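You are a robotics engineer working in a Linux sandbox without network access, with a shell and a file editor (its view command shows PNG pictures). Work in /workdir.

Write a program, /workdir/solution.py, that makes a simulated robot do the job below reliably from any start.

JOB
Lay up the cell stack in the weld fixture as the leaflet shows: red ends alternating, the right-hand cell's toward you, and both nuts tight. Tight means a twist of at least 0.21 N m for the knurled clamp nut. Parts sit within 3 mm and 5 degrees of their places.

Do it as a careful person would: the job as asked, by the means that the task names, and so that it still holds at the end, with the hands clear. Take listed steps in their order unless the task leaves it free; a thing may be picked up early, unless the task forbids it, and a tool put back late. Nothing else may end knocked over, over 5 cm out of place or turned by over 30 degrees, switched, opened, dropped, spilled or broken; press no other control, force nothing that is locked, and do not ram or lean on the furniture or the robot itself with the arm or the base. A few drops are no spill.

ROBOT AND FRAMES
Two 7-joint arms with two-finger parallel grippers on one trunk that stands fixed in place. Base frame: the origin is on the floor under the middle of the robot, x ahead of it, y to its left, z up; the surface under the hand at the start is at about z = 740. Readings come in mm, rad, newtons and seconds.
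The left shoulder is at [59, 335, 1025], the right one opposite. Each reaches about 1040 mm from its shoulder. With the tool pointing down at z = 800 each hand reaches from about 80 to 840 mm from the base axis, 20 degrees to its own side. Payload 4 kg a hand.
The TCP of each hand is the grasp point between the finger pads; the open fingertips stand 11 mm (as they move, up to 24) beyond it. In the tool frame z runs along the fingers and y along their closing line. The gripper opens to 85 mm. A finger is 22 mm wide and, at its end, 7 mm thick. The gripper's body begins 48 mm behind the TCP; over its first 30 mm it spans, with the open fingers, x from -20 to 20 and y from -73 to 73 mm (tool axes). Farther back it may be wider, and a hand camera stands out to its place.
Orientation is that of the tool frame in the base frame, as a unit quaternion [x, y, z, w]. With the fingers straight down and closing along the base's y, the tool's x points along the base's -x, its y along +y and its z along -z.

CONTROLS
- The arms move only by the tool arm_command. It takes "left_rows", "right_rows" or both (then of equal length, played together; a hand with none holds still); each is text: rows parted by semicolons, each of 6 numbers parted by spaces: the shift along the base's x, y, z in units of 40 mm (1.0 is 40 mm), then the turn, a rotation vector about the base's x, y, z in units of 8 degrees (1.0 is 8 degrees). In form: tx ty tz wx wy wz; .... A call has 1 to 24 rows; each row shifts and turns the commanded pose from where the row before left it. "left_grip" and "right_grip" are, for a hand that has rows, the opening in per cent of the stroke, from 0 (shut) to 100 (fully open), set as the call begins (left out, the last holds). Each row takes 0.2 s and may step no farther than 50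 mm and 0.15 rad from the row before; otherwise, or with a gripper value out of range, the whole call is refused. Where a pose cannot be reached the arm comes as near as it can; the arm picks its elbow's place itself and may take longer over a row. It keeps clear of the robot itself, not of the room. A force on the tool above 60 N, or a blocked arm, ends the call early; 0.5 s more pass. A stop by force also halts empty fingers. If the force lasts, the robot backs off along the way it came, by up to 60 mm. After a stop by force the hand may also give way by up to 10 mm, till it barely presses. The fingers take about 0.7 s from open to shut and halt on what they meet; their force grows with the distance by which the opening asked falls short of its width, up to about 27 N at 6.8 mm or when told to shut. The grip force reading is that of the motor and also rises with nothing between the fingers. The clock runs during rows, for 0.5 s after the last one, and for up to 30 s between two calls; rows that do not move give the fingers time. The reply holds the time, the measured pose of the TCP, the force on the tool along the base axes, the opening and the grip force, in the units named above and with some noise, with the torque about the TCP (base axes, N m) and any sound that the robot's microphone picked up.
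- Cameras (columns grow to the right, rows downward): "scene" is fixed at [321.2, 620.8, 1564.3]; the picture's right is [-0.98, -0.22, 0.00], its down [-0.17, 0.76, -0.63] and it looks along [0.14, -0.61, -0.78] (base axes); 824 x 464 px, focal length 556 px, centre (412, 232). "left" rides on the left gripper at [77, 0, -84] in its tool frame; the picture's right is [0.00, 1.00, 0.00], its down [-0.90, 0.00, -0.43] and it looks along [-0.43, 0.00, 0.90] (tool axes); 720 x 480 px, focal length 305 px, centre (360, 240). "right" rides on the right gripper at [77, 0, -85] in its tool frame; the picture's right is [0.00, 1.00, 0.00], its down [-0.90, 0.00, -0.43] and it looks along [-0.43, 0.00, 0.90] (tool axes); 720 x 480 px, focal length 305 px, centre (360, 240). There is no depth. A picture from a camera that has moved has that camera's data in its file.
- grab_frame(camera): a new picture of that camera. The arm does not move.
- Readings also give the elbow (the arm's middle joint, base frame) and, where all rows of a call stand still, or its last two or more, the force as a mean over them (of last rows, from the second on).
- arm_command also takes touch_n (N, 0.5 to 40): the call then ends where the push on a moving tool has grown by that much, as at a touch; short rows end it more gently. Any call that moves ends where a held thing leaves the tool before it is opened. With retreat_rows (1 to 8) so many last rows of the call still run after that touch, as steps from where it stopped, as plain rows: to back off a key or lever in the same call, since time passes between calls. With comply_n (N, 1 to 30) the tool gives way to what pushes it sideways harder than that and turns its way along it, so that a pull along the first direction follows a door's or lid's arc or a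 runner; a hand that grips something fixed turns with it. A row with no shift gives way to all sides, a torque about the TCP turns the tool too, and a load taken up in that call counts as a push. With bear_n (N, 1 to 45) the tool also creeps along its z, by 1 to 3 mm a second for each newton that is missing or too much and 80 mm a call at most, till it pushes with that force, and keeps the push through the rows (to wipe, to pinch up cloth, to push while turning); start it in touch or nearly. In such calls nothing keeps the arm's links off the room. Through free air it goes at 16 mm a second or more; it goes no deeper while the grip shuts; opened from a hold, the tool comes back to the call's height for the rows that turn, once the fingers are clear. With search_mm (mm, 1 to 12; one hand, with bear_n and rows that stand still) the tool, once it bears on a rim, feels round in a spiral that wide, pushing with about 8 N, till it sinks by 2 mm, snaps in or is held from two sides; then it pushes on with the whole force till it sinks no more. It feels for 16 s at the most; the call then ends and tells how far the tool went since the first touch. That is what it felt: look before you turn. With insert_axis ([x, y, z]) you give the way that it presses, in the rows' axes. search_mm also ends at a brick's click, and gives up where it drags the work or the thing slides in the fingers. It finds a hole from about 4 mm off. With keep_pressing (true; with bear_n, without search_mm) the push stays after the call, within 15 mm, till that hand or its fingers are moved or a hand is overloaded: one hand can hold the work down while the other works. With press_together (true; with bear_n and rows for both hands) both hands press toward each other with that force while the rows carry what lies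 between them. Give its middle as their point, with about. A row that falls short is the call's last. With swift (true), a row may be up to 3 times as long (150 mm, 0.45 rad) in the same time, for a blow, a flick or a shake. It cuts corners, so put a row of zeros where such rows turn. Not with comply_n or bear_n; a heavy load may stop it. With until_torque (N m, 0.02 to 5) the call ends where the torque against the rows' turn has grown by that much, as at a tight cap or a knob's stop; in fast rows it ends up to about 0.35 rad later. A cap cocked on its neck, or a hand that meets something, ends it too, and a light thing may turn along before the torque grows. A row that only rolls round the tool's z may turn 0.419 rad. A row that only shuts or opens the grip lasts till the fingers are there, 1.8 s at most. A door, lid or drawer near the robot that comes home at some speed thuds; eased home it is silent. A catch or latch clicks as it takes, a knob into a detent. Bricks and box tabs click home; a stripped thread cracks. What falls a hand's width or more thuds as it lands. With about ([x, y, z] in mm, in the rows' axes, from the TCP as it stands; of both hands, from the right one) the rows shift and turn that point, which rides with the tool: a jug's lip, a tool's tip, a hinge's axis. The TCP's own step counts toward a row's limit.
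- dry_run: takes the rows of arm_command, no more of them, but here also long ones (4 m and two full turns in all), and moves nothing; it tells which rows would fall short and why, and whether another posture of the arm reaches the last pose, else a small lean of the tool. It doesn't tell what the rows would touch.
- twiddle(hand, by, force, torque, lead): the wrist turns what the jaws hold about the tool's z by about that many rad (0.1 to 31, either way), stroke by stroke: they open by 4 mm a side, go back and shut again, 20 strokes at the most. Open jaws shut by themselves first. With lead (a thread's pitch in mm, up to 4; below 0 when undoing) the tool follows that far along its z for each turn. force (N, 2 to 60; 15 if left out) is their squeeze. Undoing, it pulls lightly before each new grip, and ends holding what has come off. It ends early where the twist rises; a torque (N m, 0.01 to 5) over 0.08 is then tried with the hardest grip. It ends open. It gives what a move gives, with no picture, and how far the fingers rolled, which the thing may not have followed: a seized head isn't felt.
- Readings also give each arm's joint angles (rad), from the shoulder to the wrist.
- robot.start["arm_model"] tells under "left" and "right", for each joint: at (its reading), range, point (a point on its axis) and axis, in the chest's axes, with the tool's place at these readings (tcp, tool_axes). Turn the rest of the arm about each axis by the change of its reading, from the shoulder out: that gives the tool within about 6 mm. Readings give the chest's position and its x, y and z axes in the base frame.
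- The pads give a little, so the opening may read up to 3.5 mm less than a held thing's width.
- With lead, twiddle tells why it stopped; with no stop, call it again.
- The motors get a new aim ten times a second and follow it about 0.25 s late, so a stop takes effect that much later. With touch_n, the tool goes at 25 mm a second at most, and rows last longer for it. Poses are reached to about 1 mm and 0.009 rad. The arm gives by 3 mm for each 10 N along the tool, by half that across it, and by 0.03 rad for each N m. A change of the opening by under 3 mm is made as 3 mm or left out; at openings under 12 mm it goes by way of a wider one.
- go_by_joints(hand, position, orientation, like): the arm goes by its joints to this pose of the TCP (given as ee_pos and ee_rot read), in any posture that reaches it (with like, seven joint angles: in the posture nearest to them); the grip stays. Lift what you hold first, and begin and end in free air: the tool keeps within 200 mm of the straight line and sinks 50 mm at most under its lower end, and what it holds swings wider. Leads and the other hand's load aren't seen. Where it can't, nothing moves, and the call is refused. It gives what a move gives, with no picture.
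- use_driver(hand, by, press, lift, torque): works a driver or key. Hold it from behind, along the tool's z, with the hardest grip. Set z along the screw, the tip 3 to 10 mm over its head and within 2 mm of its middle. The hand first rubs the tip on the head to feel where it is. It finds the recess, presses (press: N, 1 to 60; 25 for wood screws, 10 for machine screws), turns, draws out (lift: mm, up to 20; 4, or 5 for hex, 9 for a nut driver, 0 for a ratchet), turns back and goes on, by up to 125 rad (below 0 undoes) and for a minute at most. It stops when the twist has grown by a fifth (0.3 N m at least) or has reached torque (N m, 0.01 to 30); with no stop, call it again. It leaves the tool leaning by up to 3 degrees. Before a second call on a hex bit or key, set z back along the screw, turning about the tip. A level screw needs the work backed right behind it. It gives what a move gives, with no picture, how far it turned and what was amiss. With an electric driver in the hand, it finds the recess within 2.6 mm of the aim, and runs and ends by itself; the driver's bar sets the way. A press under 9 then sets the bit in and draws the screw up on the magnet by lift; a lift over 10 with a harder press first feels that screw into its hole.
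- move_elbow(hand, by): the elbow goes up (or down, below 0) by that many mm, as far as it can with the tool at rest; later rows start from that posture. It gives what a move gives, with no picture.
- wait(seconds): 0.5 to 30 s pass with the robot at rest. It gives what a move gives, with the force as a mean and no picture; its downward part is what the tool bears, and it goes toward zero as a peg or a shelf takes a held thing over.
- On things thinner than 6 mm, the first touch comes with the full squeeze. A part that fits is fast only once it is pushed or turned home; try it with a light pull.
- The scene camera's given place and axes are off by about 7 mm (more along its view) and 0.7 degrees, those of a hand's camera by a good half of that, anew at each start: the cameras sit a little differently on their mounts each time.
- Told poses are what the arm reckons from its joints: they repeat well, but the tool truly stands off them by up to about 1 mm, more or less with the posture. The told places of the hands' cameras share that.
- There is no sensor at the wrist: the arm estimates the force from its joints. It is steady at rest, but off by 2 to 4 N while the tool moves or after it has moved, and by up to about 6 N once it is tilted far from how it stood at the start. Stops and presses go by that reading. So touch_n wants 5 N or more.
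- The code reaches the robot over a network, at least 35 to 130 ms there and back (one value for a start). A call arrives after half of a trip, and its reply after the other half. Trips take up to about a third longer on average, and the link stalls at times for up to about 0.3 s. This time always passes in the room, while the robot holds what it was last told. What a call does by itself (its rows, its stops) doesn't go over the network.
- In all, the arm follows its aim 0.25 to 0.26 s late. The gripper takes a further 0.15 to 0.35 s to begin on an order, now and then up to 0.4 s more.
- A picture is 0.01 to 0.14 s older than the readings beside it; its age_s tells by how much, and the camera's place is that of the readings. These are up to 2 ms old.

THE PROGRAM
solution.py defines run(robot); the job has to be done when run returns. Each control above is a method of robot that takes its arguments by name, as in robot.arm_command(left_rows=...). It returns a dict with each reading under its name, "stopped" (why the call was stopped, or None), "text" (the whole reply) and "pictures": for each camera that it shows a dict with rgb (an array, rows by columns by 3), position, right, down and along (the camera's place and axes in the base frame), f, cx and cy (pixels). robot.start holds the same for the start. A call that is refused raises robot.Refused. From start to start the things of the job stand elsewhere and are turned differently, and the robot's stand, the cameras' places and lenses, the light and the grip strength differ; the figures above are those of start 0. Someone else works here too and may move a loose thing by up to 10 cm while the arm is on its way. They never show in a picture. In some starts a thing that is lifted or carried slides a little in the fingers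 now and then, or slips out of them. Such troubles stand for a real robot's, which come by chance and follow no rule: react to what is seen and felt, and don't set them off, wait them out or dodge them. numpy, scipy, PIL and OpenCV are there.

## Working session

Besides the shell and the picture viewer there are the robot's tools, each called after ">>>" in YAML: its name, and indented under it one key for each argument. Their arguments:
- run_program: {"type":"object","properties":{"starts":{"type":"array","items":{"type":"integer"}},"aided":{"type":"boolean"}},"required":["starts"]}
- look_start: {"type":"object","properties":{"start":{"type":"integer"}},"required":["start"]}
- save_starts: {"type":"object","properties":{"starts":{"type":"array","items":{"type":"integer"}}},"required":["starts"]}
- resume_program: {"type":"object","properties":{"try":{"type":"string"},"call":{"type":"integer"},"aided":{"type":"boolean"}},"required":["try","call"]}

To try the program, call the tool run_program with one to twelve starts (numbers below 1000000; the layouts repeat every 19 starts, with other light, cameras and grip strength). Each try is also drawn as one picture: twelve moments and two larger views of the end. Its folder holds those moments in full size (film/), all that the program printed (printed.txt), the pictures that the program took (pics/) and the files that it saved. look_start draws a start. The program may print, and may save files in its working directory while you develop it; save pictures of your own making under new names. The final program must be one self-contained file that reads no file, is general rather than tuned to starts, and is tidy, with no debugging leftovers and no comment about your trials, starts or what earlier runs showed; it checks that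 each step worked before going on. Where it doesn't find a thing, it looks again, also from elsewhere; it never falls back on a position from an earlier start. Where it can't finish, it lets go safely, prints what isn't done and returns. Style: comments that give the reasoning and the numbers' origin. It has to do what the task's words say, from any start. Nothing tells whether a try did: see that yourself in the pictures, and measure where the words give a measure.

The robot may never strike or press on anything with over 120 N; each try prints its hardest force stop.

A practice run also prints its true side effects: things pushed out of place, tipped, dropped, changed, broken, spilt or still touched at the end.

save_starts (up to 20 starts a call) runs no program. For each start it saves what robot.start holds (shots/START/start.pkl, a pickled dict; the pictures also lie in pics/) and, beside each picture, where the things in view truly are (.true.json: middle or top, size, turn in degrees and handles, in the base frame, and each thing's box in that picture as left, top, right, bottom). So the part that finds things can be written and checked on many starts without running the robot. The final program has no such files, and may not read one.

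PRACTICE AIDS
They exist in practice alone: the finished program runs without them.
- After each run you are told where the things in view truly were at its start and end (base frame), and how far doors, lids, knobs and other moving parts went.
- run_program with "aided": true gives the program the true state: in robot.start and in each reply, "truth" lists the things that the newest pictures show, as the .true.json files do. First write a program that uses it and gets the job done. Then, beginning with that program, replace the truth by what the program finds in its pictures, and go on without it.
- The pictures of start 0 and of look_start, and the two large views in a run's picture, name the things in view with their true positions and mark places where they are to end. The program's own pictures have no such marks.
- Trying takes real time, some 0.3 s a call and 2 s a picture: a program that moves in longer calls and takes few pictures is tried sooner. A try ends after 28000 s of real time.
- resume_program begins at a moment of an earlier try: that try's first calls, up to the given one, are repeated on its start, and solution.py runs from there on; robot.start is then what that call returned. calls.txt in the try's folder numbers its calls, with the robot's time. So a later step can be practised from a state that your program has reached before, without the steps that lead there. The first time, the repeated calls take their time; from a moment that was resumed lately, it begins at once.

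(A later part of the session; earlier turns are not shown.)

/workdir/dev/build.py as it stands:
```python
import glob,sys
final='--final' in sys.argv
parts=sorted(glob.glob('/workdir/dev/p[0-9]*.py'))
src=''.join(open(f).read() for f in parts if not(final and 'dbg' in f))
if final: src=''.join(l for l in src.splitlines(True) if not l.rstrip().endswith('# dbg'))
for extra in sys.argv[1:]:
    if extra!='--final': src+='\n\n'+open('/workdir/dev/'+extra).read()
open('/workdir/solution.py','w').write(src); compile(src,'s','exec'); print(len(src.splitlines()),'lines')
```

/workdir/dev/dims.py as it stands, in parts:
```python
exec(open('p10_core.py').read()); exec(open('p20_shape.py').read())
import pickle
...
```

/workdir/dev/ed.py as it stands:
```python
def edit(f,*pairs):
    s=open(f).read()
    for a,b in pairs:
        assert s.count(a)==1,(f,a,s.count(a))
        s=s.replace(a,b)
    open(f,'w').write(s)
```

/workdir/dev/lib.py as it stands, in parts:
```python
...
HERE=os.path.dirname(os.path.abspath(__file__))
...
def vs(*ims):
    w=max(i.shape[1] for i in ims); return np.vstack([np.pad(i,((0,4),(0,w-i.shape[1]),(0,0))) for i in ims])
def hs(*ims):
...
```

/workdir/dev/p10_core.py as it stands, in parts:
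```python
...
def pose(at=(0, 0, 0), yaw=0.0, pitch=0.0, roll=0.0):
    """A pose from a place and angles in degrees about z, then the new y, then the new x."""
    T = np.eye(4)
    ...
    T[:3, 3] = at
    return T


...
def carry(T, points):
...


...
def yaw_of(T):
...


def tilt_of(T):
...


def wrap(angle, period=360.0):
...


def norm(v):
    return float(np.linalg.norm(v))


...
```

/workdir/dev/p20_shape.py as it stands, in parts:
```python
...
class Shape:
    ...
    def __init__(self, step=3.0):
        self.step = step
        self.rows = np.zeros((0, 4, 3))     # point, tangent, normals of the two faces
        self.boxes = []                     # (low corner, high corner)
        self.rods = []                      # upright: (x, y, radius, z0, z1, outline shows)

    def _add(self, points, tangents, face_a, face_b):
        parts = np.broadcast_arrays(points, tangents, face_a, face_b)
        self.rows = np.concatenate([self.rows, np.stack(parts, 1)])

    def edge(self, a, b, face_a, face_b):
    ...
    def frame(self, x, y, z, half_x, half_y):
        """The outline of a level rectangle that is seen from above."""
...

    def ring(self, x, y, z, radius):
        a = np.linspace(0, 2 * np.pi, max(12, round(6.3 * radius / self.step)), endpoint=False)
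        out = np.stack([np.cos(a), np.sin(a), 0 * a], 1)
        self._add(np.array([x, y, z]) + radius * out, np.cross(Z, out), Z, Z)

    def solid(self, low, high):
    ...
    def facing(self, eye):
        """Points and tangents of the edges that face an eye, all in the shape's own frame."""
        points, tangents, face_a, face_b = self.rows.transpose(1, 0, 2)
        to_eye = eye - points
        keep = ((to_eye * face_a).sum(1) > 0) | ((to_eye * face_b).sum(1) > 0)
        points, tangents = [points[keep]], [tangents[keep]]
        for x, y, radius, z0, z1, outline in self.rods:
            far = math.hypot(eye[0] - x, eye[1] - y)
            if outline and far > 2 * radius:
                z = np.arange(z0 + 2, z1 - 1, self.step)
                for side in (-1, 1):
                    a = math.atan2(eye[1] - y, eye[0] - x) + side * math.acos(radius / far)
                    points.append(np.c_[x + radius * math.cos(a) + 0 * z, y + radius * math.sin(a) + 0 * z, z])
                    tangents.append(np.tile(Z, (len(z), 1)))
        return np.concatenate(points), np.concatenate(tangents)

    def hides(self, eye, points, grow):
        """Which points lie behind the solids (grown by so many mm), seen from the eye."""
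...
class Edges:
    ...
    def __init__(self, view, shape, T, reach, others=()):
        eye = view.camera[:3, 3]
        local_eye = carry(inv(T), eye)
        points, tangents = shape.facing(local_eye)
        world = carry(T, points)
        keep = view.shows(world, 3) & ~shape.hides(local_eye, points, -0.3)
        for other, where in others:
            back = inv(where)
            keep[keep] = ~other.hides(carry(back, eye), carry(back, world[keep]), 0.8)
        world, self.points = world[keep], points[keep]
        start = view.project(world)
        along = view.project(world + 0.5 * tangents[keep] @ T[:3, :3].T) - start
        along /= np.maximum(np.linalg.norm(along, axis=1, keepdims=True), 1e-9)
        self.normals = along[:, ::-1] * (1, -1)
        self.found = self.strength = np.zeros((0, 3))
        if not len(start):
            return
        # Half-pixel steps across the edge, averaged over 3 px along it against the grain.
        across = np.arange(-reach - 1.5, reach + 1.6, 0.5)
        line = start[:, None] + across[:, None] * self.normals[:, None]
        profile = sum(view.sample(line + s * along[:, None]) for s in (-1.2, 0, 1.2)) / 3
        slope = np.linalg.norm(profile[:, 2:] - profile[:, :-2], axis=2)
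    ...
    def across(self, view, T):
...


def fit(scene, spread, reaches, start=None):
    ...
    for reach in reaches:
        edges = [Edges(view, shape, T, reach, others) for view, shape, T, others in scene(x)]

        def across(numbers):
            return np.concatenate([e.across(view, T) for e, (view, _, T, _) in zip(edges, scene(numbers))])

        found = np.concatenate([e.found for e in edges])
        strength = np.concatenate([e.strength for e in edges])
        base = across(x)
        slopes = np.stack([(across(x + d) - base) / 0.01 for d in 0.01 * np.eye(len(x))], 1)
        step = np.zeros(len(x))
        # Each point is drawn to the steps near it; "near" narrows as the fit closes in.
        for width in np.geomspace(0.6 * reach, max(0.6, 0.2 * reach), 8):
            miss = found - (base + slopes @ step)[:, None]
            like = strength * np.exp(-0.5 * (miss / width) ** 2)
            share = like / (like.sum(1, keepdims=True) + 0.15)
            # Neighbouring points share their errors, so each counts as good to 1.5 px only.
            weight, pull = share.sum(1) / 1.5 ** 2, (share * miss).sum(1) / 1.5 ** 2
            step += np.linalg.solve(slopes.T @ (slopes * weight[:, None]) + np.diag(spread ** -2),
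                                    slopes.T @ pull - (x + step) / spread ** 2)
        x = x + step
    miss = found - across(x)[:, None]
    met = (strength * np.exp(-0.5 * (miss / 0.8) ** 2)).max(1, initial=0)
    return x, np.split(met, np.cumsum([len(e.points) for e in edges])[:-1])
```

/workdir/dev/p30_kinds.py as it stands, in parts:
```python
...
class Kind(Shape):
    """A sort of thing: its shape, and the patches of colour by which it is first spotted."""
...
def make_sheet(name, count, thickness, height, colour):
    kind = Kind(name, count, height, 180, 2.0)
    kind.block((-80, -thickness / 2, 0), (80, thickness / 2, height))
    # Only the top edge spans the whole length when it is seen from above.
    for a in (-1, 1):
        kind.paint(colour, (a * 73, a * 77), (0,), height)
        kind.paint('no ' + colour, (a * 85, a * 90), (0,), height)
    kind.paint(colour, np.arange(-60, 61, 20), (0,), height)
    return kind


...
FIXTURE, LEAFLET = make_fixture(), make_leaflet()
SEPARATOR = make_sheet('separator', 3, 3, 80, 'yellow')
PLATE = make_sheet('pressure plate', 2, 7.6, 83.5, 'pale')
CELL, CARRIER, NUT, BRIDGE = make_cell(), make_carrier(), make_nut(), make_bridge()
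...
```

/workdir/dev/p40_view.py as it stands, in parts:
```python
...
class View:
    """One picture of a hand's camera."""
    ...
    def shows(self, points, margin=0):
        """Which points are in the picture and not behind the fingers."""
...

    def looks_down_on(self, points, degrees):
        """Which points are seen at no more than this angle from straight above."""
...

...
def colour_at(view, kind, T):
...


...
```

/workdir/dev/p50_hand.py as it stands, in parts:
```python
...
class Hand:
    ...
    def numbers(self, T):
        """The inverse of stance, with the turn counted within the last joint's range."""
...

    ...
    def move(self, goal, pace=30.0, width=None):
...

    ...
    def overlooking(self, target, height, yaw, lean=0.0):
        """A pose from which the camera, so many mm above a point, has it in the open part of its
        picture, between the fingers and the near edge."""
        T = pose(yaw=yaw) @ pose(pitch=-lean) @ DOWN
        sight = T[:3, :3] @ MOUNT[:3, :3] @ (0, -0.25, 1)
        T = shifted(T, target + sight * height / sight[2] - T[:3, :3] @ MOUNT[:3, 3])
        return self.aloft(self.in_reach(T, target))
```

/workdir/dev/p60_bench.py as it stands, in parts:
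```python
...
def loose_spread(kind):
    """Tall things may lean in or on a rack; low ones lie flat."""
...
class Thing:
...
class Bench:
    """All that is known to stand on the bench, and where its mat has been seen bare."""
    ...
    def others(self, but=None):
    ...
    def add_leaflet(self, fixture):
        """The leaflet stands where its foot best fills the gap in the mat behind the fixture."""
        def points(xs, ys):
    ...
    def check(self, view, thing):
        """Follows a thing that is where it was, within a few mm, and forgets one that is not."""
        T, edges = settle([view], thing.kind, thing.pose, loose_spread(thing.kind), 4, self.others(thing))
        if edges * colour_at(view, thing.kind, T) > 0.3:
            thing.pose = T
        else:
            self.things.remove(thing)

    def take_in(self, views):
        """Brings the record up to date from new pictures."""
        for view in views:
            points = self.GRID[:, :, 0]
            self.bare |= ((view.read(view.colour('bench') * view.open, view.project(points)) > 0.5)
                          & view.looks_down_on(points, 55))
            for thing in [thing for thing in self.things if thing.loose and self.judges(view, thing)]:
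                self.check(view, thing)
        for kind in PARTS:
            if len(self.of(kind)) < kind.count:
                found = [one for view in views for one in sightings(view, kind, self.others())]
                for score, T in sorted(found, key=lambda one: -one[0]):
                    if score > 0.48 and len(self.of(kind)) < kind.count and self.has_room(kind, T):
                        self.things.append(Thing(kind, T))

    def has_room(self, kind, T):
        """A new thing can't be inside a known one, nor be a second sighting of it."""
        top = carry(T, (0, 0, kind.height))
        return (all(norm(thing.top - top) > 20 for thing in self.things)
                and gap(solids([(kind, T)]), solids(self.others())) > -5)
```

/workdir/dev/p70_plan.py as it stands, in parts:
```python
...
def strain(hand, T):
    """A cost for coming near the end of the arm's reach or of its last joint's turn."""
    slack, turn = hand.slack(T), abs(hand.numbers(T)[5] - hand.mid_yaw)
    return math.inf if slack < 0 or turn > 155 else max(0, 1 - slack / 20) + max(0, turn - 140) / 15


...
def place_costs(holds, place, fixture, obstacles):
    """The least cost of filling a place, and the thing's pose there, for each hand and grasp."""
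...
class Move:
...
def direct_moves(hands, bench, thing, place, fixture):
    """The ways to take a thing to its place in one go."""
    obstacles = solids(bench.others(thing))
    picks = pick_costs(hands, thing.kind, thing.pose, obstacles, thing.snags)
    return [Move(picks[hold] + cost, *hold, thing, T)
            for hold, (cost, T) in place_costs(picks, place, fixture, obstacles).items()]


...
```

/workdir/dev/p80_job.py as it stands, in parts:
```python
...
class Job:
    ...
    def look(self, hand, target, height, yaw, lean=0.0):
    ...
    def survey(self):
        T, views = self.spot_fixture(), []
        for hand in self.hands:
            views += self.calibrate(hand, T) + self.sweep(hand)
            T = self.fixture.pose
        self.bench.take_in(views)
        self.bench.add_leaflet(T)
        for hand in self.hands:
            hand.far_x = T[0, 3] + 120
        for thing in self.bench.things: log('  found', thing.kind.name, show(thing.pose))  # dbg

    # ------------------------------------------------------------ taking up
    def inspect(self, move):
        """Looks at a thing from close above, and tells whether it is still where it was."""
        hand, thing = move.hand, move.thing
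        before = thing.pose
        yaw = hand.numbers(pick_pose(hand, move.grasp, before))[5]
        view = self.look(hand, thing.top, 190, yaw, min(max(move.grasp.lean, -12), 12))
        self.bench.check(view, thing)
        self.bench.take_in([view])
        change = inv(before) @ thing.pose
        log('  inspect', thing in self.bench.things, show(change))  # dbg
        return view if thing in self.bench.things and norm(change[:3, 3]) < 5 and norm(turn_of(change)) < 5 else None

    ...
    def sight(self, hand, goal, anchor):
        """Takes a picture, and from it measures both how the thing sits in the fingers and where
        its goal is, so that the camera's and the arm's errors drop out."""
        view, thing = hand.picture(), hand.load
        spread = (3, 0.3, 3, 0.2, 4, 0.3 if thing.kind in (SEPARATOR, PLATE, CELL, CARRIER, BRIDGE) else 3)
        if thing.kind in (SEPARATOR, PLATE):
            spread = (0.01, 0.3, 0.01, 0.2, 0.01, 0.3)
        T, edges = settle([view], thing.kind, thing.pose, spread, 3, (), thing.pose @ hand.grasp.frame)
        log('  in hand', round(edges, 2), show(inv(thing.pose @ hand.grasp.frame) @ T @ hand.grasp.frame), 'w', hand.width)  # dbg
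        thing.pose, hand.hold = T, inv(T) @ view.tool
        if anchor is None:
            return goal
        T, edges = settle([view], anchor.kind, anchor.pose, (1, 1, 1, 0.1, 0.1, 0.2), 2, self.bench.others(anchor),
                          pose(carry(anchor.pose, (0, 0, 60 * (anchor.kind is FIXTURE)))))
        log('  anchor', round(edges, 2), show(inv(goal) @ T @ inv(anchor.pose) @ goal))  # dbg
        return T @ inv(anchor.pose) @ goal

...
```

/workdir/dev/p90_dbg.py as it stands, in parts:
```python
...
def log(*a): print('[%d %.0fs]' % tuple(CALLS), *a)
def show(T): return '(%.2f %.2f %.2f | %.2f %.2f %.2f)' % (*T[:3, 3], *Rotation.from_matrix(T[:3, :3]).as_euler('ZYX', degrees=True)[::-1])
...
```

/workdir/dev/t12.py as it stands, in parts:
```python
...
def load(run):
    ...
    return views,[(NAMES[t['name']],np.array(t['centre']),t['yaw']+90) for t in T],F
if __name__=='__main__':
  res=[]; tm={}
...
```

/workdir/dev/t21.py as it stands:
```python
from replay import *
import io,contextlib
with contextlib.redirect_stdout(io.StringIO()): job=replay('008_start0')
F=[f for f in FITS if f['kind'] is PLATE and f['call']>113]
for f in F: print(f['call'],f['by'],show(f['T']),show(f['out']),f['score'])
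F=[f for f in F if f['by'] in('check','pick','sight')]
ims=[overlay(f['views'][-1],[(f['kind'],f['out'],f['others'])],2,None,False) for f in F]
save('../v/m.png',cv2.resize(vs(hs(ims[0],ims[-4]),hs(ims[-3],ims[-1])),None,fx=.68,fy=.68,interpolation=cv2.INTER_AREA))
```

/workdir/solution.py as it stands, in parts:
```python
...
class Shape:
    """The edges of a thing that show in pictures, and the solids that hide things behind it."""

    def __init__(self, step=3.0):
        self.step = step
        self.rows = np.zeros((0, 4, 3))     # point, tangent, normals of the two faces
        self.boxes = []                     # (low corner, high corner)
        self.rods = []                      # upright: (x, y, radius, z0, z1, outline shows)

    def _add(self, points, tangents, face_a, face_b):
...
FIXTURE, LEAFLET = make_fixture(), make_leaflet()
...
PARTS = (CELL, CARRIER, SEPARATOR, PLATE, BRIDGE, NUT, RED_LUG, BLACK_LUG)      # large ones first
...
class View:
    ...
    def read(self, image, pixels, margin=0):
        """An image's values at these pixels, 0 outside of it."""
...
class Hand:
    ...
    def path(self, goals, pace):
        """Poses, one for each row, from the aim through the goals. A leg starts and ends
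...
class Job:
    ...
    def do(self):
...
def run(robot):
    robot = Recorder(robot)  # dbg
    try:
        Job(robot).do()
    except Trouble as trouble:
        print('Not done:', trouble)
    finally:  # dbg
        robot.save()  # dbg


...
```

View /workdir/v/m.png

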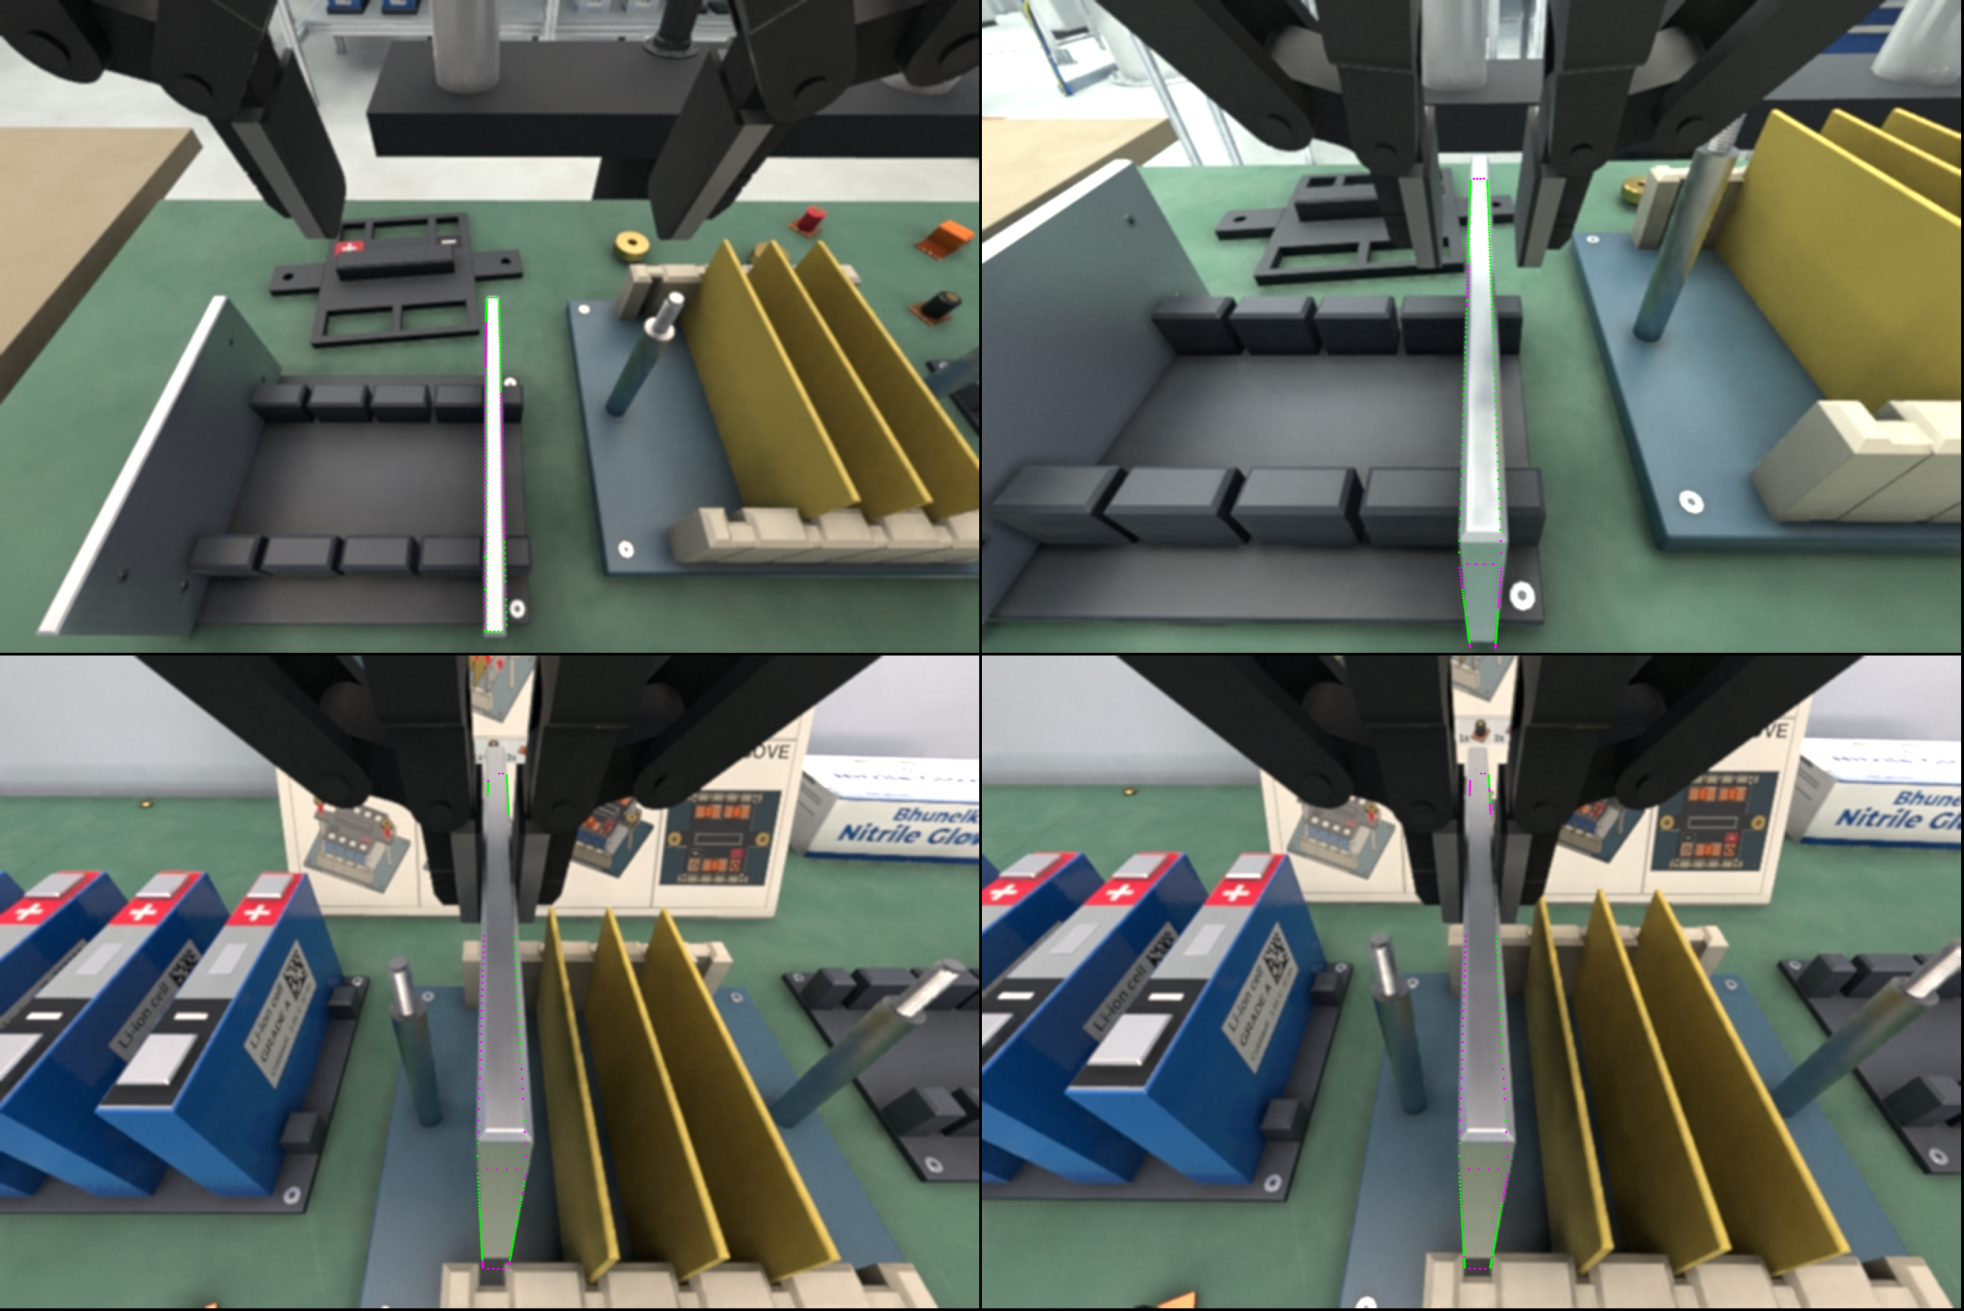

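```bash
cd /workdir/dev; python3 t14.py 006_start2 006_start15 2>&1 | grep -v leaflet | head -5; cat > t14.py <<'EOF'
from t12 import *
E=[]
for r in sys.argv[1:]:
    views,T,F=load(r); t=time.time()
    V=[View(d['pic'],85,e) for d,e in views]
    B=Bench(); B.things.append(Thing(FIXTURE,pose(F),False))
    B.take_in(V); B.add_leaflet(pose(F)); print(r,'t',time.time()-t,len(B.things)-2,show(B.things[-1].pose))
    for th in B.things[1:-1]:
        k=th.kind; mid=carry(th.pose,[0,0,{CELL:47,SEPARATOR:40,PLATE:42,CARRIER:13,BRIDGE:10,NUT:8}.get(k,11)]); err,j=min(((norm((mid-p)[:2]),j) for j,(kk,p,y) in enumerate(T) if kk is k))
        if err<30: E.append(mid-T[j][1])
        if err>1.5 or tilt_of(th.pose)>2.2: print('  %-15s'%k.name,mid-T[j][1],'yaw %.1f tilt %.1f'%(wrap(yaw_of(th.pose)-T[j][2],k.period or 1),tilt_of(th.pose)))
E=np.array(E); print('median',np.median(E,0),'mad',np.median(abs(E-np.median(E,0)),0),'std',E.std(0))
EOF
python3 t14.py 006_start2 006_start8 006_start9 006_start15; cp p20_shape.py old_p20.txt; python3 - <<'EOF'
from ed import edit
edit('p20_shape.py',
("        self.boxes = []  ","        self.lines = np.zeros(0, int)       # the number of the edge that each row is on\n        self.boxes = []  "),
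("        self.rows = np.concatenate([self.rows, np.stack(parts, 1)])\n","        self.lines = np.r_[self.lines, np.full(len(points), len(self.rows))]\n        self.rows = np.concatenate([self.rows, np.stack(parts, 1)])\n"),
("""        self._add(np.array([x, y, z]) + radius * out, np.cross(Z, out), Z, Z)
""","""        for arc in np.array_split(out, 4):
            self._add(np.array([x, y, z]) + radius * arc, np.cross(Z, arc), Z, Z)
"""),
('"""Points and tangents of the edges that face an eye, all in the shape\'s own frame."""','"""Points, tangents and numbers of the edges that face an eye, all in the shape\'s frame."""'),
("        points, tangents = [points[keep]], [tangents[keep]]\n","        points, tangents, lines = [points[keep]], [tangents[keep]], [self.lines[keep]]\n"),
("                    tangents.append(np.tile(Z, (len(z), 1)))\n        return np.concatenate(points), np.concatenate(tangents)\n",
 "                    tangents.append(np.tile(Z, (len(z), 1)))\n                    lines.append(np.full(len(z), len(self.rows) + len(lines)))\n        return np.concatenate(points), np.concatenate(tangents), np.concatenate(lines)\n"),
("        points, tangents = shape.facing(local_eye)\n","        points, tangents, lines = shape.facing(local_eye)\n"),
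("        world, self.points = world[keep], points[keep]\n","""        world, self.points = world[keep], points[keep]
        # The points of one edge share an error: 0.3 px of blur, and 0.2 mm as it is bevelled.
        shared = 0.3 ** 2 + (0.2 * view.f / np.linalg.norm(world - eye, axis=1)) ** 2
        self.weights = 1 / (0.7 ** 2 + shared * np.bincount(lines[keep])[lines[keep]])
"""),
("        base = across(x)\n","        weights = np.concatenate([e.weights for e in edges])\n        base = across(x)\n"),
("""            # Neighbouring points share their errors, so each counts as good to 1.5 px only.
            weight, pull = share.sum(1) / 1.5 ** 2, (share * miss).sum(1) / 1.5 ** 2
""","""            weight, pull = share.sum(1) * weights, (share * miss).sum(1) * weights
"""),
)
EOF
python3 t14.py 006_start2 006_start8 006_start9 006_start15; python3 t21.py
```

```text
right [-2.81  2.7   1.39  0.14  0.15  0.1   0.4  -0.15 -0.13 -0.74  1.31  0.57] 0.71
left [-2.98  1.35  8.78 -0.1   0.08 -0.15  0.31 -0.18  0.9  -0.87  0.01 -0.07] 0.64
Traceback (most recent call last):
  File "/workdir/dev/t14.py", line 7, in <module>
    g=guesses(v,LEAFLET,740,np.arange(-24,25,1.5),1)
right [-2.81  2.7   1.39  0.14  0.15  0.1   0.4  -0.15 -0.13 -0.74  1.31  0.57] 0.71
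left [-2.98  1.35  8.78 -0.1   0.08 -0.15  0.31 -0.18  0.9  -0.87  0.01 -0.07] 0.64
006_start2 t 26.09559941291809 17 (851.00 -95.00 740.00 | 0.00 0.00 -3.50)
  cell            [ 0.15 -1.74 -1.36] yaw -0.1 tilt 1.6
  separator       [-0.28 -2.14 -1.72] yaw -0.1 tilt 0.6
  clamp nut       [-51.15 -96.24  -0.13] yaw -0.0 tilt 0.0
right [-0.39 -2.23 -0.08  0.16  0.1   0.02  0.51  0.1   0.14  0.19 -0.17 -0.13] 0.67
left [-0.22 -4.13 -9.17 -0.09 -0.06 -0.04  0.69 -0.04 -0.55  0.72  1.83 -0.96] 0.68
006_start8 t 26.89074468612671 17 (847.00 -55.00 740.00 | 0.00 0.00 -8.00)
  cell            [ 0.72  4.14 -2.1 ] yaw 0.1 tilt 4.7
  cell            [ 6.    3.03 -5.86] yaw 0.7 tilt 2.4
  separator       [ 0.   -2.07 -1.17] yaw -0.1 tilt 0.4
  clamp nut       [  -0.65 -226.67    0.1 ] yaw -0.0 tilt 0.0
right [-2.48  1.51 -9.12 -0.24 -0.13 -0.16  0.51 -0.16 -0.17 -0.76 -0.5   0.17] 0.7
left [-1.51  0.73  0.17  0.    0.21  0.27  0.57  0.1  -1.11  0.25 -0.37 -1.93] 0.71
006_start9 t 28.802428245544434 16 (797.00 43.00 740.00 | 0.00 0.00 5.50)
  separator       [-0.23 -1.58 -0.95] yaw -0.1 tilt 0.0
  clamp nut       [ -2.88 -91.43   0.02] yaw -0.0 tilt 0.0
right [ -0.59   1.59 -10.55   0.05  -0.21  -0.55   0.64   0.1   -0.93  -0.02   1.04  -0.07] 0.73
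left [-1.52 -0.37 -2.21  0.   -0.18  0.08  0.28  0.06 -0.51  0.25 -0.59 -0.49] 0.74
006_start15 t 31.902958154678345 17 (691.00 29.00 740.00 | 0.00 0.00 1.00)
  cell            [-0.05 -0.69 -1.55] yaw 0.1 tilt 3.1
  separator       [-0.36 -2.89 -1.73] yaw -0.1 tilt 2.0
  bridge busbar   [-1.12 -1.12  0.1 ] yaw 0.3 tilt 0.1
  clamp nut       [-80.92   5.84  -0.22] yaw -0.0 tilt 0.0
median [ 0.   -0.33 -0.84] mad [0.24 0.37 0.82] std [0.86 1.   1.06]
right [-2.76  2.65  1.34  0.13  0.14  0.11  0.41 -0.13 -0.15 -0.72  1.33  0.55] 0.71
left [-2.99  1.2   8.71 -0.13  0.07 -0.12  0.45 -0.21  0.85 -0.86  0.04 -0.03] 0.64
006_start2 t 35.25475811958313 17 (851.00 -95.00 740.00 | 0.00 0.00 -3.50)
  cell            [ 0.4  -1.68 -1.26] yaw -0.1 tilt 1.6
  separator       [-0.26 -2.13 -1.55] yaw -0.1 tilt 0.6
  separator       [-0.18 -4.32 -0.93] yaw -0.1 tilt 6.1
  clamp nut       [-51.17 -96.22  -0.08] yaw -0.0 tilt 0.0
right [-0.31 -2.4   0.    0.13  0.08  0.02  0.56  0.15  0.25  0.22 -0.16 -0.09] 0.66
left [-0.27 -4.43 -9.12 -0.15 -0.05 -0.05  0.78 -0.06 -0.41  0.74  1.81 -1.  ] 0.68
006_start8 t 36.02885961532593 17 (847.00 -55.00 740.00 | 0.00 0.00 -8.00)
  cell            [ 0.84  4.11 -1.96] yaw 0.1 tilt 4.7
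  cell            [ 1.66  0.04 -1.72] yaw -0.1 tilt 0.4
  separator       [ 0.08 -2.07 -1.21] yaw -0.1 tilt 0.4
  clamp nut       [  -0.58 -226.65    0.02] yaw 0.0 tilt 0.0
right [-2.4   1.4  -9.11 -0.26 -0.15 -0.13  0.53 -0.15 -0.11 -0.75 -0.49  0.21] 0.7
left [-1.49  0.61  0.1  -0.03  0.2   0.27  0.61  0.11 -1.08  0.28 -0.37 -1.96] 0.71
006_start9 t 36.15526294708252 16 (797.00 43.00 740.00 | 0.00 0.00 5.50)
  separator       [-0.21 -1.56 -0.87] yaw -0.1 tilt 0.0
  clamp nut       [ -2.89 -91.47  -0.01] yaw -0.0 tilt 0.0
right [ -0.54   1.33 -10.65  -0.01  -0.24  -0.49   0.74   0.04  -0.89   0.01   1.    -0.17] 0.72
left [-1.56 -0.51 -2.18 -0.03 -0.17  0.06  0.33  0.07 -0.43  0.27 -0.6  -0.49] 0.74
006_start15 t 41.91734528541565 17 (691.00 29.00 740.00 | 0.00 0.00 1.00)
  cell            [-1.4  -0.19 -2.48] yaw 0.1 tilt 2.3
  separator       [-0.39 -2.86 -1.59] yaw -0.2 tilt 2.0
  bridge busbar   [-1.15 -1.25  0.08] yaw 0.2 tilt 0.1
  clamp nut       [-80.8    5.82  -0.3 ] yaw -0.0 tilt 0.0
median [ 0.08 -0.31 -0.87] mad [0.28 0.43 0.77] std [0.54 1.03 0.85]Traceback (most recent call last):
  File "/workdir/dev/t21.py", line 8, in <module>
    save('../v/m.png',cv2.resize(vs(hs(ims[0],ims[-4]),hs(ims[-3],ims[-1])),None,fx=.68,fy=.68,interpolation=cv2.INTER_AREA))
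                                       ~~~^^^
IndexError: list index out of range
```

```bash
cd /workdir/dev; cat > replay.py <<'EOF'
# replays a recorded try offline with the program that ran it, and keeps the inputs of every fit
from lib import *
import lib,sys,io,contextlib
from PIL import Image
class End(BaseException): pass
class Replay:
    class Refused(Exception): pass
    def __init__(s,run,stop=None):
        s.dir=f'{HERE}/../runs/{run}'; s.tape=pickle.load(open(s.dir+'/tape.pkl','rb')); s.i=0; s.stop=stop
        s.files=sorted((f for f in glob.glob(s.dir+'/pics/*.png') if not os.path.basename(f).startswith('000')),key=lambda f:int(os.path.basename(f).split('_')[0])); s.k=0
        s.start=s.tape[0][2]
        for c,p in s.start['pictures'].items(): p['file']=f'{s.dir}/pics/000_{c}.png'; p['rgb']=rgb(p['file'])
    def __getattr__(s,name):
        def call(**kw):
            s.i+=1
            if s.i>=len(s.tape) or (s.stop and s.i>s.stop): raise End()
            n,k,r=s.tape[s.i]
            if n!=name: print('DIVERGED at',s.i,n,name,file=sys.stderr); raise End()
            if isinstance(r,str): raise s.Refused(r)
            r=dict(r)
            if r.get('pictures'):
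                r['pictures']={c:dict(p,rgb=rgb(s.files[s.k]),file=s.files[s.k]) for c,p in r['pictures'].items()}; s.k+=1
            return r
        return call
def rgb(f): return np.array(Image.open(f).convert('RGB'))
KINDS={k.name:k for k in (*PARTS,FIXTURE,LEAFLET)}
def replay(run,stop=None,current=False,quiet=True):
    ns={}; exec(compile(open(f'{HERE}/../solution.py' if current else f'{HERE}/../runs/{run}/solution.py').read(),'sol','exec'),ns); fits=[]
    V=ns['View']; i0,c0,s0=V.__init__,V.correct,ns['settle']
    def init(s,p,w,e): s.raw=({k:v for k,v in p.items() if k!='rgb'},w); i0(s,p,w,e)
    def corr(s,e): s.err=np.array(e); c0(s,e)
    def settle(views,kind,T,spread,reach,others=(),about=None,**kw):
        out=s0(views,kind,T,spread,reach,others,about,**kw); by=sys._getframe(1).f_code.co_name
        if by!='<genexpr>': fits.append(dict(call=ns['CALLS'][0],by=by,views=[(*v.raw,v.err) for v in views],kind=kind.name,T=T,out=out[0],score=out[1],others=[(k.name,P) for k,P in others],about=about,spread=spread,reach=reach))
        return out
    V.__init__,V.correct,ns['settle']=init,corr,settle
    job=ns['Job'](ns['Recorder'](Replay(run,stop)))
    with contextlib.redirect_stdout(io.StringIO() if quiet else sys.stdout):
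        try: job.do()
        except End: pass
        except ns['Trouble'] as t: print('Trouble',t)
    return job,fits,ns
def fits(run):
    f=f'{HERE}/../runs/{run}/fits.pkl'
    if not os.path.exists(f): pickle.dump(replay(run)[1],open(f,'wb'))
    F=pickle.load(open(f,'rb'))
    for f in F: f['kind']=KINDS.get(f['kind']); f['others']=[(KINDS[k],P) for k,P in f['others'] if k in KINDS]
    return F
def views(f): return [View(dict(p,rgb=rgb(p['file'])),w,e) for p,w,e in f['views']]
def grid(ims,cols,scale=1):
    im=vs(*[hs(*ims[i:i+cols]) for i in range(0,len(ims),cols)])
    return cv2.resize(im,None,fx=scale,fy=scale,interpolation=cv2.INTER_AREA) if scale!=1 else im
if __name__=='__main__':
    replay(sys.argv[1],int(sys.argv[2]) if len(sys.argv)>2 else None,quiet=False)
EOF
cat > t21.py <<'EOF'
from replay import *
for f in fits('008_start0'):
    if f['call']>37 and f['kind'] in (PLATE,SEPARATOR):
        sp=f['spread'] if f['by']!='sight' else (3,.3,3,.2,4,.3)
        T,e=settle(views(f),f['kind'],f['T'],sp,f['reach'],f['others'],f['about'])
        print(f['call'],f['by'],f['kind'].name,show(f['T']),'old',show(f['out']),'new',show(T),round(e,2))
EOF
python3 t21.py
```

```text
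41 check separator (641.26 -377.61 744.67 | 0.00 -0.10 0.10) old (640.36 -375.95 743.90 | 1.02 0.35 0.17) new (640.17 -377.26 743.60 | 0.10 0.71 0.01) 0.74
44 pick separator (640.36 -375.95 743.90 | 1.02 0.35 0.17) old (640.92 -375.80 744.64 | 1.10 0.09 0.16) new (641.03 -375.75 744.64 | 1.11 0.07 0.21) 0.66
52 sight separator (595.60 -114.17 816.65 | 0.06 0.04 -0.13) old (595.60 -114.18 816.65 | 0.16 0.04 -0.24) new (595.95 -114.22 817.45 | 0.11 0.12 -0.26) 0.63
54 sight separator (596.91 -115.55 808.66 | -0.31 -0.12 -0.24) old (596.91 -115.57 808.66 | -0.28 -0.12 -0.21) new (598.87 -115.58 809.29 | -0.30 -0.92 -0.26) 0.6
56 sight separator (596.05 -114.59 805.71 | -0.31 -0.10 0.27) old (596.05 -114.60 805.71 | -0.32 -0.10 0.27) new (596.45 -114.60 806.98 | -0.31 0.04 0.25) 0.63
63 confirm separator (596.27 -114.81 754.00 | 0.00 0.00 0.01) old (597.52 -114.51 753.70 | 0.43 -0.35 -0.22) new (597.09 -114.57 753.09 | 0.34 -0.17 -0.27) 0.74
66 check separator (641.07 -415.30 743.75 | -1.71 -0.06 -0.09) old (641.15 -415.40 744.26 | -2.11 -0.06 0.01) new (640.95 -412.23 744.26 | 0.17 0.05 0.07) 0.81
69 pick separator (641.15 -415.40 744.26 | -2.11 -0.06 0.01) old (641.21 -414.94 745.08 | -1.89 -0.14 0.04) new (641.12 -414.93 745.04 | -1.88 -0.12 0.02) 0.68
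78 sight separator (595.39 -85.55 817.86 | 0.21 0.12 179.95) old (595.39 -85.46 817.86 | 0.27 0.12 179.90) new (595.86 -85.47 818.45 | 0.23 0.51 179.89) 0.69
80 sight separator (596.23 -84.09 809.21 | 0.27 0.10 179.93) old (596.23 -84.16 809.21 | 0.30 0.10 179.89) new (596.64 -84.14 810.27 | 0.30 0.54 179.92) 0.67
87 confirm separator (596.27 -84.48 754.00 | 0.00 0.00 -179.99) old (595.66 -84.27 753.51 | -0.00 -0.10 -179.81) new (595.71 -84.28 753.38 | -0.00 -0.10 -179.81) 0.78
91 check separator (641.52 -334.91 744.53 | -1.72 -0.32 -0.03) old (640.01 -332.47 743.81 | 0.03 0.62 0.11) new (640.83 -332.60 744.50 | -0.02 0.11 -0.03) 0.74
94 pick separator (640.01 -332.47 743.81 | 0.03 0.62 0.11) old (641.02 -335.10 744.81 | -1.96 -0.01 0.10) new (640.96 -335.07 744.71 | -1.94 0.01 0.07) 0.67
102 sight separator (596.84 -145.30 817.64 | 0.20 -0.28 0.24) old (596.84 -145.33 817.64 | 0.29 -0.28 0.13) new (596.92 -145.36 818.55 | 0.24 -0.07 0.13) 0.62
104 sight separator (596.30 -145.88 808.57 | -0.37 0.17 -0.46) old (596.30 -145.96 808.57 | -0.38 0.17 -0.41) new (596.40 -145.92 809.93 | -0.37 0.46 -0.45) 0.61
106 sight separator (595.08 -145.50 805.81 | 0.12 0.31 0.13) old (595.08 -145.46 805.81 | 0.14 0.31 0.10) new (595.18 -145.49 807.26 | 0.14 0.63 0.10) 0.63
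113 confirm separator (596.27 -145.14 754.00 | 0.00 0.00 0.01) old (596.91 -144.48 753.29 | 0.23 -0.13 0.09) new (596.91 -144.49 753.23 | 0.19 -0.12 0.01) 0.78
116 check pressure plate (641.64 -295.51 745.39 | -0.60 -0.31 0.15) old (638.02 -296.45 740.21 | -0.88 1.28 0.31) new (639.19 -294.33 742.02 | 0.53 0.47 0.31) 0.57
119 check pressure plate (638.02 -296.45 740.21 | -0.88 1.28 0.31) old (635.59 -296.53 737.94 | -1.12 3.04 0.35) new (637.59 -296.18 740.52 | -0.92 1.66 0.39) 0.49
122 pick pressure plate (635.59 -296.53 737.94 | -1.12 3.04 0.35) old (642.08 -294.57 735.29 | 0.47 -0.33 -0.06) new (634.93 -295.91 738.19 | -0.45 3.55 -0.07) 0.56
131 sight pressure plate (596.20 -52.46 817.25 | 0.30 0.42 179.89) old (596.20 -52.89 817.26 | 0.34 0.43 179.44) new (598.63 -52.46 821.40 | 0.31 2.87 179.72) 0.48
133 sight pressure plate (595.50 -52.23 809.56 | 0.45 -0.06 179.95) old (595.50 -52.31 809.56 | 0.51 -0.06 179.94) new (592.60 -52.20 810.35 | 0.45 -1.93 179.82) 0.37
135 sight pressure plate (595.35 -51.17 806.39 | 0.02 -0.26 179.95) old (595.35 -51.11 806.39 | -0.01 -0.26 179.93) new (593.14 -51.13 807.59 | 0.03 -1.00 179.85) 0.49
```

```bash
cd /workdir/dev; python3 - <<'EOF'
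from ed import edit
edit('p20_shape.py',
("        self.step = step\n","        self.step = step\n        self.bevel = 0.2                    # how far (mm) an edge may seem to be off, as it is rounded\n"),
("        # The points of one edge share an error: 0.3 px of blur, and 0.2 mm as it is bevelled.\n        shared = 0.3 ** 2 + (0.2 * view.f","        # The points of one edge share an error: 0.3 px of blur, and that of its bevel.\n        shared = 0.3 ** 2 + (shape.bevel * view.f"),
)
edit('p30_kinds.py',
("    kind = Kind(name, count, height, 180, 2.0)\n","    kind = Kind(name, count, height, 180, 2.0)\n    kind.bevel = 0.5\n"),
)
edit('p60_bench.py',
('''        """Follows a thing that is where it was, within a few mm, and forgets one that is not."""
        T, edges = settle([view], thing.kind, thing.pose, loose_spread(thing.kind), 4, self.others(thing))
        if edges * colour_at(view, thing.kind, T) > 0.3:
            thing.pose = T
        else:
            self.things.remove(thing)
''','''        """Gives the pose of a thing that is within a few mm of where it was, or else forgets it."""
        T, edges = settle([view], thing.kind, thing.pose, loose_spread(thing.kind), 5, self.others(thing))
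        if edges * colour_at(view, thing.kind, T) > 0.3:
            return T
        log('  forget', thing.kind.name, show(thing.pose), edges, colour_at(view, thing.kind, T))  # dbg
        self.things.remove(thing)
        return None
'''),
('''        for kind in PARTS:
''','''        known = len(self.things)
        for kind in PARTS:
'''),
('''                        self.things.append(Thing(kind, T))
''','''                        self.things.append(Thing(kind, T))
        # One picture leaves depth and lean rather open; several from different sides don't.
        for thing in self.things[known:]:
            some = [view for view in views if view.shows(thing.top) and view.looks_down_on(thing.top, 55)]
            thing.pose = settle(some or views, thing.kind, thing.pose, loose_spread(thing.kind), 5, self.others(thing))[0]
            log('  new', thing.kind.name, show(thing.pose))  # dbg
'''),
)
edit('p80_job.py',
("        if thing.kind in (SEPARATOR, PLATE):\n            spread = (0.01, 0.3, 0.01, 0.2, 0.01, 0.3)\n",""),
("        for thing in self.bench.things: log('  found', thing.kind.name, show(thing.pose))  # dbg\n",""),
('''        view = self.look(hand, thing.top, 190, yaw, min(max(move.grasp.lean, -12), 12))
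        self.bench.check(view, thing)
        self.bench.take_in([view])
''','''        # From a little to one side, a tall thing shows its face, and with that its lean.
        aside = pose(yaw=yaw)[:3, 1] * (55 if thing.kind.height > 50 else 0)
        aside *= np.sign(aside @ (hand.shoulder - thing.top))
        view = self.look(hand, thing.top + aside, 200, yaw, min(max(move.grasp.lean, -12), 12))
        T = self.bench.check(view, thing)
        thing.pose = before if T is None else T
        self.bench.take_in([view])
'''),
)
edit('p50_hand.py',("(0, -0.25, 1)","(0, -0.2, 1)"))
edit('p70_plan.py',
("""    return [Move(picks[hold] + cost, *hold, thing, T)
            for hold, (cost, T) in place_costs(picks, place, fixture, obstacles).items()]""",
"""    return [Move(picks[hold] + cost, *hold, thing, T)
            for hold, (cost, T) in place_costs(picks, place, fixture, obstacles).items()]"""),
("    return math.inf if slack < 0 or turn > 155 else max(0, 1 - slack / 20) + max(0, turn - 140) / 15\n",
 "    if slack < 0 or turn > 155:\n        return math.inf\n    return max(0, 1 - slack / 20) + max(0, turn - 140) / 15 + abs(hand.numbers(T)[5]) / 600\n"),
)
EOF
python3 t21.py | grep -v confirm | cut -c1-30,120-; python3 t14.py 006_start2 006_start8 006_start9 006_start15 | grep -v new; python3 build.py
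```

```text
41 check separator (641.26 -37377.39 743.78 | -0.00 0.66 -0.01) 0.76
44 pick separator (640.36 -3755.79 744.52 | 1.07 0.16 0.22) 0.65
52 sight separator (595.60 -11-114.22 816.60 | 0.06 0.02 -0.21) 0.59
54 sight separator (596.91 -11.79 -115.58 808.65 | -0.31 -1.00 -0.25) 0.59
56 sight separator (596.05 -112 -114.60 805.93 | -0.31 -0.10 0.27) 0.61
66 check separator (641.07 -4107 -411.77 744.35 | 0.47 0.01 0.07) 0.81
69 pick separator (641.15 -415 -415.18 744.95 | -2.05 -0.07 0.08) 0.66
78 sight separator (595.39 -85-85.49 817.88 | 0.20 0.45 179.90) 0.68
80 sight separator (596.23 -84-84.12 809.46 | 0.28 0.44 179.94) 0.66
91 check separator (641.52 -33 -332.37 744.63 | 0.05 0.07 0.20) 0.75
94 pick separator (640.01 -332335.07 744.65 | -1.93 0.04 0.05) 0.65
102 sight separator (596.84 -1 -145.35 817.63 | 0.20 -0.18 0.18) 0.59
104 sight separator (596.30 -125 -145.90 808.83 | -0.38 0.32 -0.45) 0.59
106 sight separator (595.08 -1145.49 806.09 | 0.13 0.48 0.12) 0.6
116 check pressure plate (641.639.23 -294.89 742.21 | 0.12 0.44 0.36) 0.53
119 check pressure plate (638.37.86 -296.12 740.75 | -0.89 1.47 0.39) 0.49
122 pick pressure plate (635.535.03 -295.94 738.30 | -0.48 3.48 -0.07) 0.54
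131 sight pressure plate (596.99.19 -52.42 817.45 | 0.29 2.18 179.85) 0.28
133 sight pressure plate (595.(592.69 -52.22 809.76 | 0.45 -1.91 179.89) 0.37
135 sight pressure plate (595. (593.18 -51.13 807.40 | 0.02 -1.00 179.89) 0.48
right [-2.76  2.65  1.34  0.13  0.14  0.11  0.41 -0.13 -0.15 -0.72  1.33  0.55] 0.71
left [-2.99  1.2   8.71 -0.13  0.07 -0.12  0.45 -0.21  0.85 -0.86  0.04 -0.03] 0.64
006_start2 t 31.312864780426025 17 (851.00 -95.00 740.00 | 0.00 0.00 -3.50)
  clamp nut       [-51.38 -96.45  -0.11] yaw 0.0 tilt 0.1
right [-0.31 -2.4   0.    0.13  0.08  0.02  0.56  0.15  0.25  0.22 -0.16 -0.09] 0.66
left [-0.27 -4.43 -9.12 -0.15 -0.05 -0.05  0.78 -0.06 -0.41  0.74  1.81 -1.  ] 0.68
006_start8 t 32.48231482505798 17 (847.00 -55.00 740.00 | 0.00 0.00 -8.00)
  cell            [ 0.61  1.41 -1.02] yaw -0.2 tilt 1.7
  clamp nut       [  -0.47 -226.58    0.07] yaw -0.0 tilt 0.1
right [-2.4   1.4  -9.11 -0.26 -0.15 -0.13  0.53 -0.15 -0.11 -0.75 -0.49  0.21] 0.7
left [-1.49  0.61  0.1  -0.03  0.2   0.27  0.61  0.11 -1.08  0.28 -0.37 -1.96] 0.71
006_start9 t 28.97711992263794 16 (797.00 43.00 740.00 | 0.00 0.00 5.50)
  clamp nut       [ -2.65 -91.51  -0.83] yaw -0.0 tilt 0.0
right [ -0.54   1.33 -10.65  -0.01  -0.24  -0.49   0.74   0.04  -0.89   0.01   1.    -0.17] 0.72
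left [-1.56 -0.51 -2.18 -0.03 -0.17  0.06  0.33  0.07 -0.43  0.27 -0.6  -0.49] 0.74
006_start15 t 28.52052140235901 17 (691.00 29.00 740.00 | 0.00 0.00 1.00)
  cell            [-1.08 -0.67 -1.13] yaw 0.0 tilt 2.8
  clamp nut       [-80.89   7.59   0.86] yaw 0.0 tilt 0.0
median [-0.07 -0.35 -0.74] mad [0.16 0.29 0.45] std [0.33 0.49 0.77]
1374 lines
```

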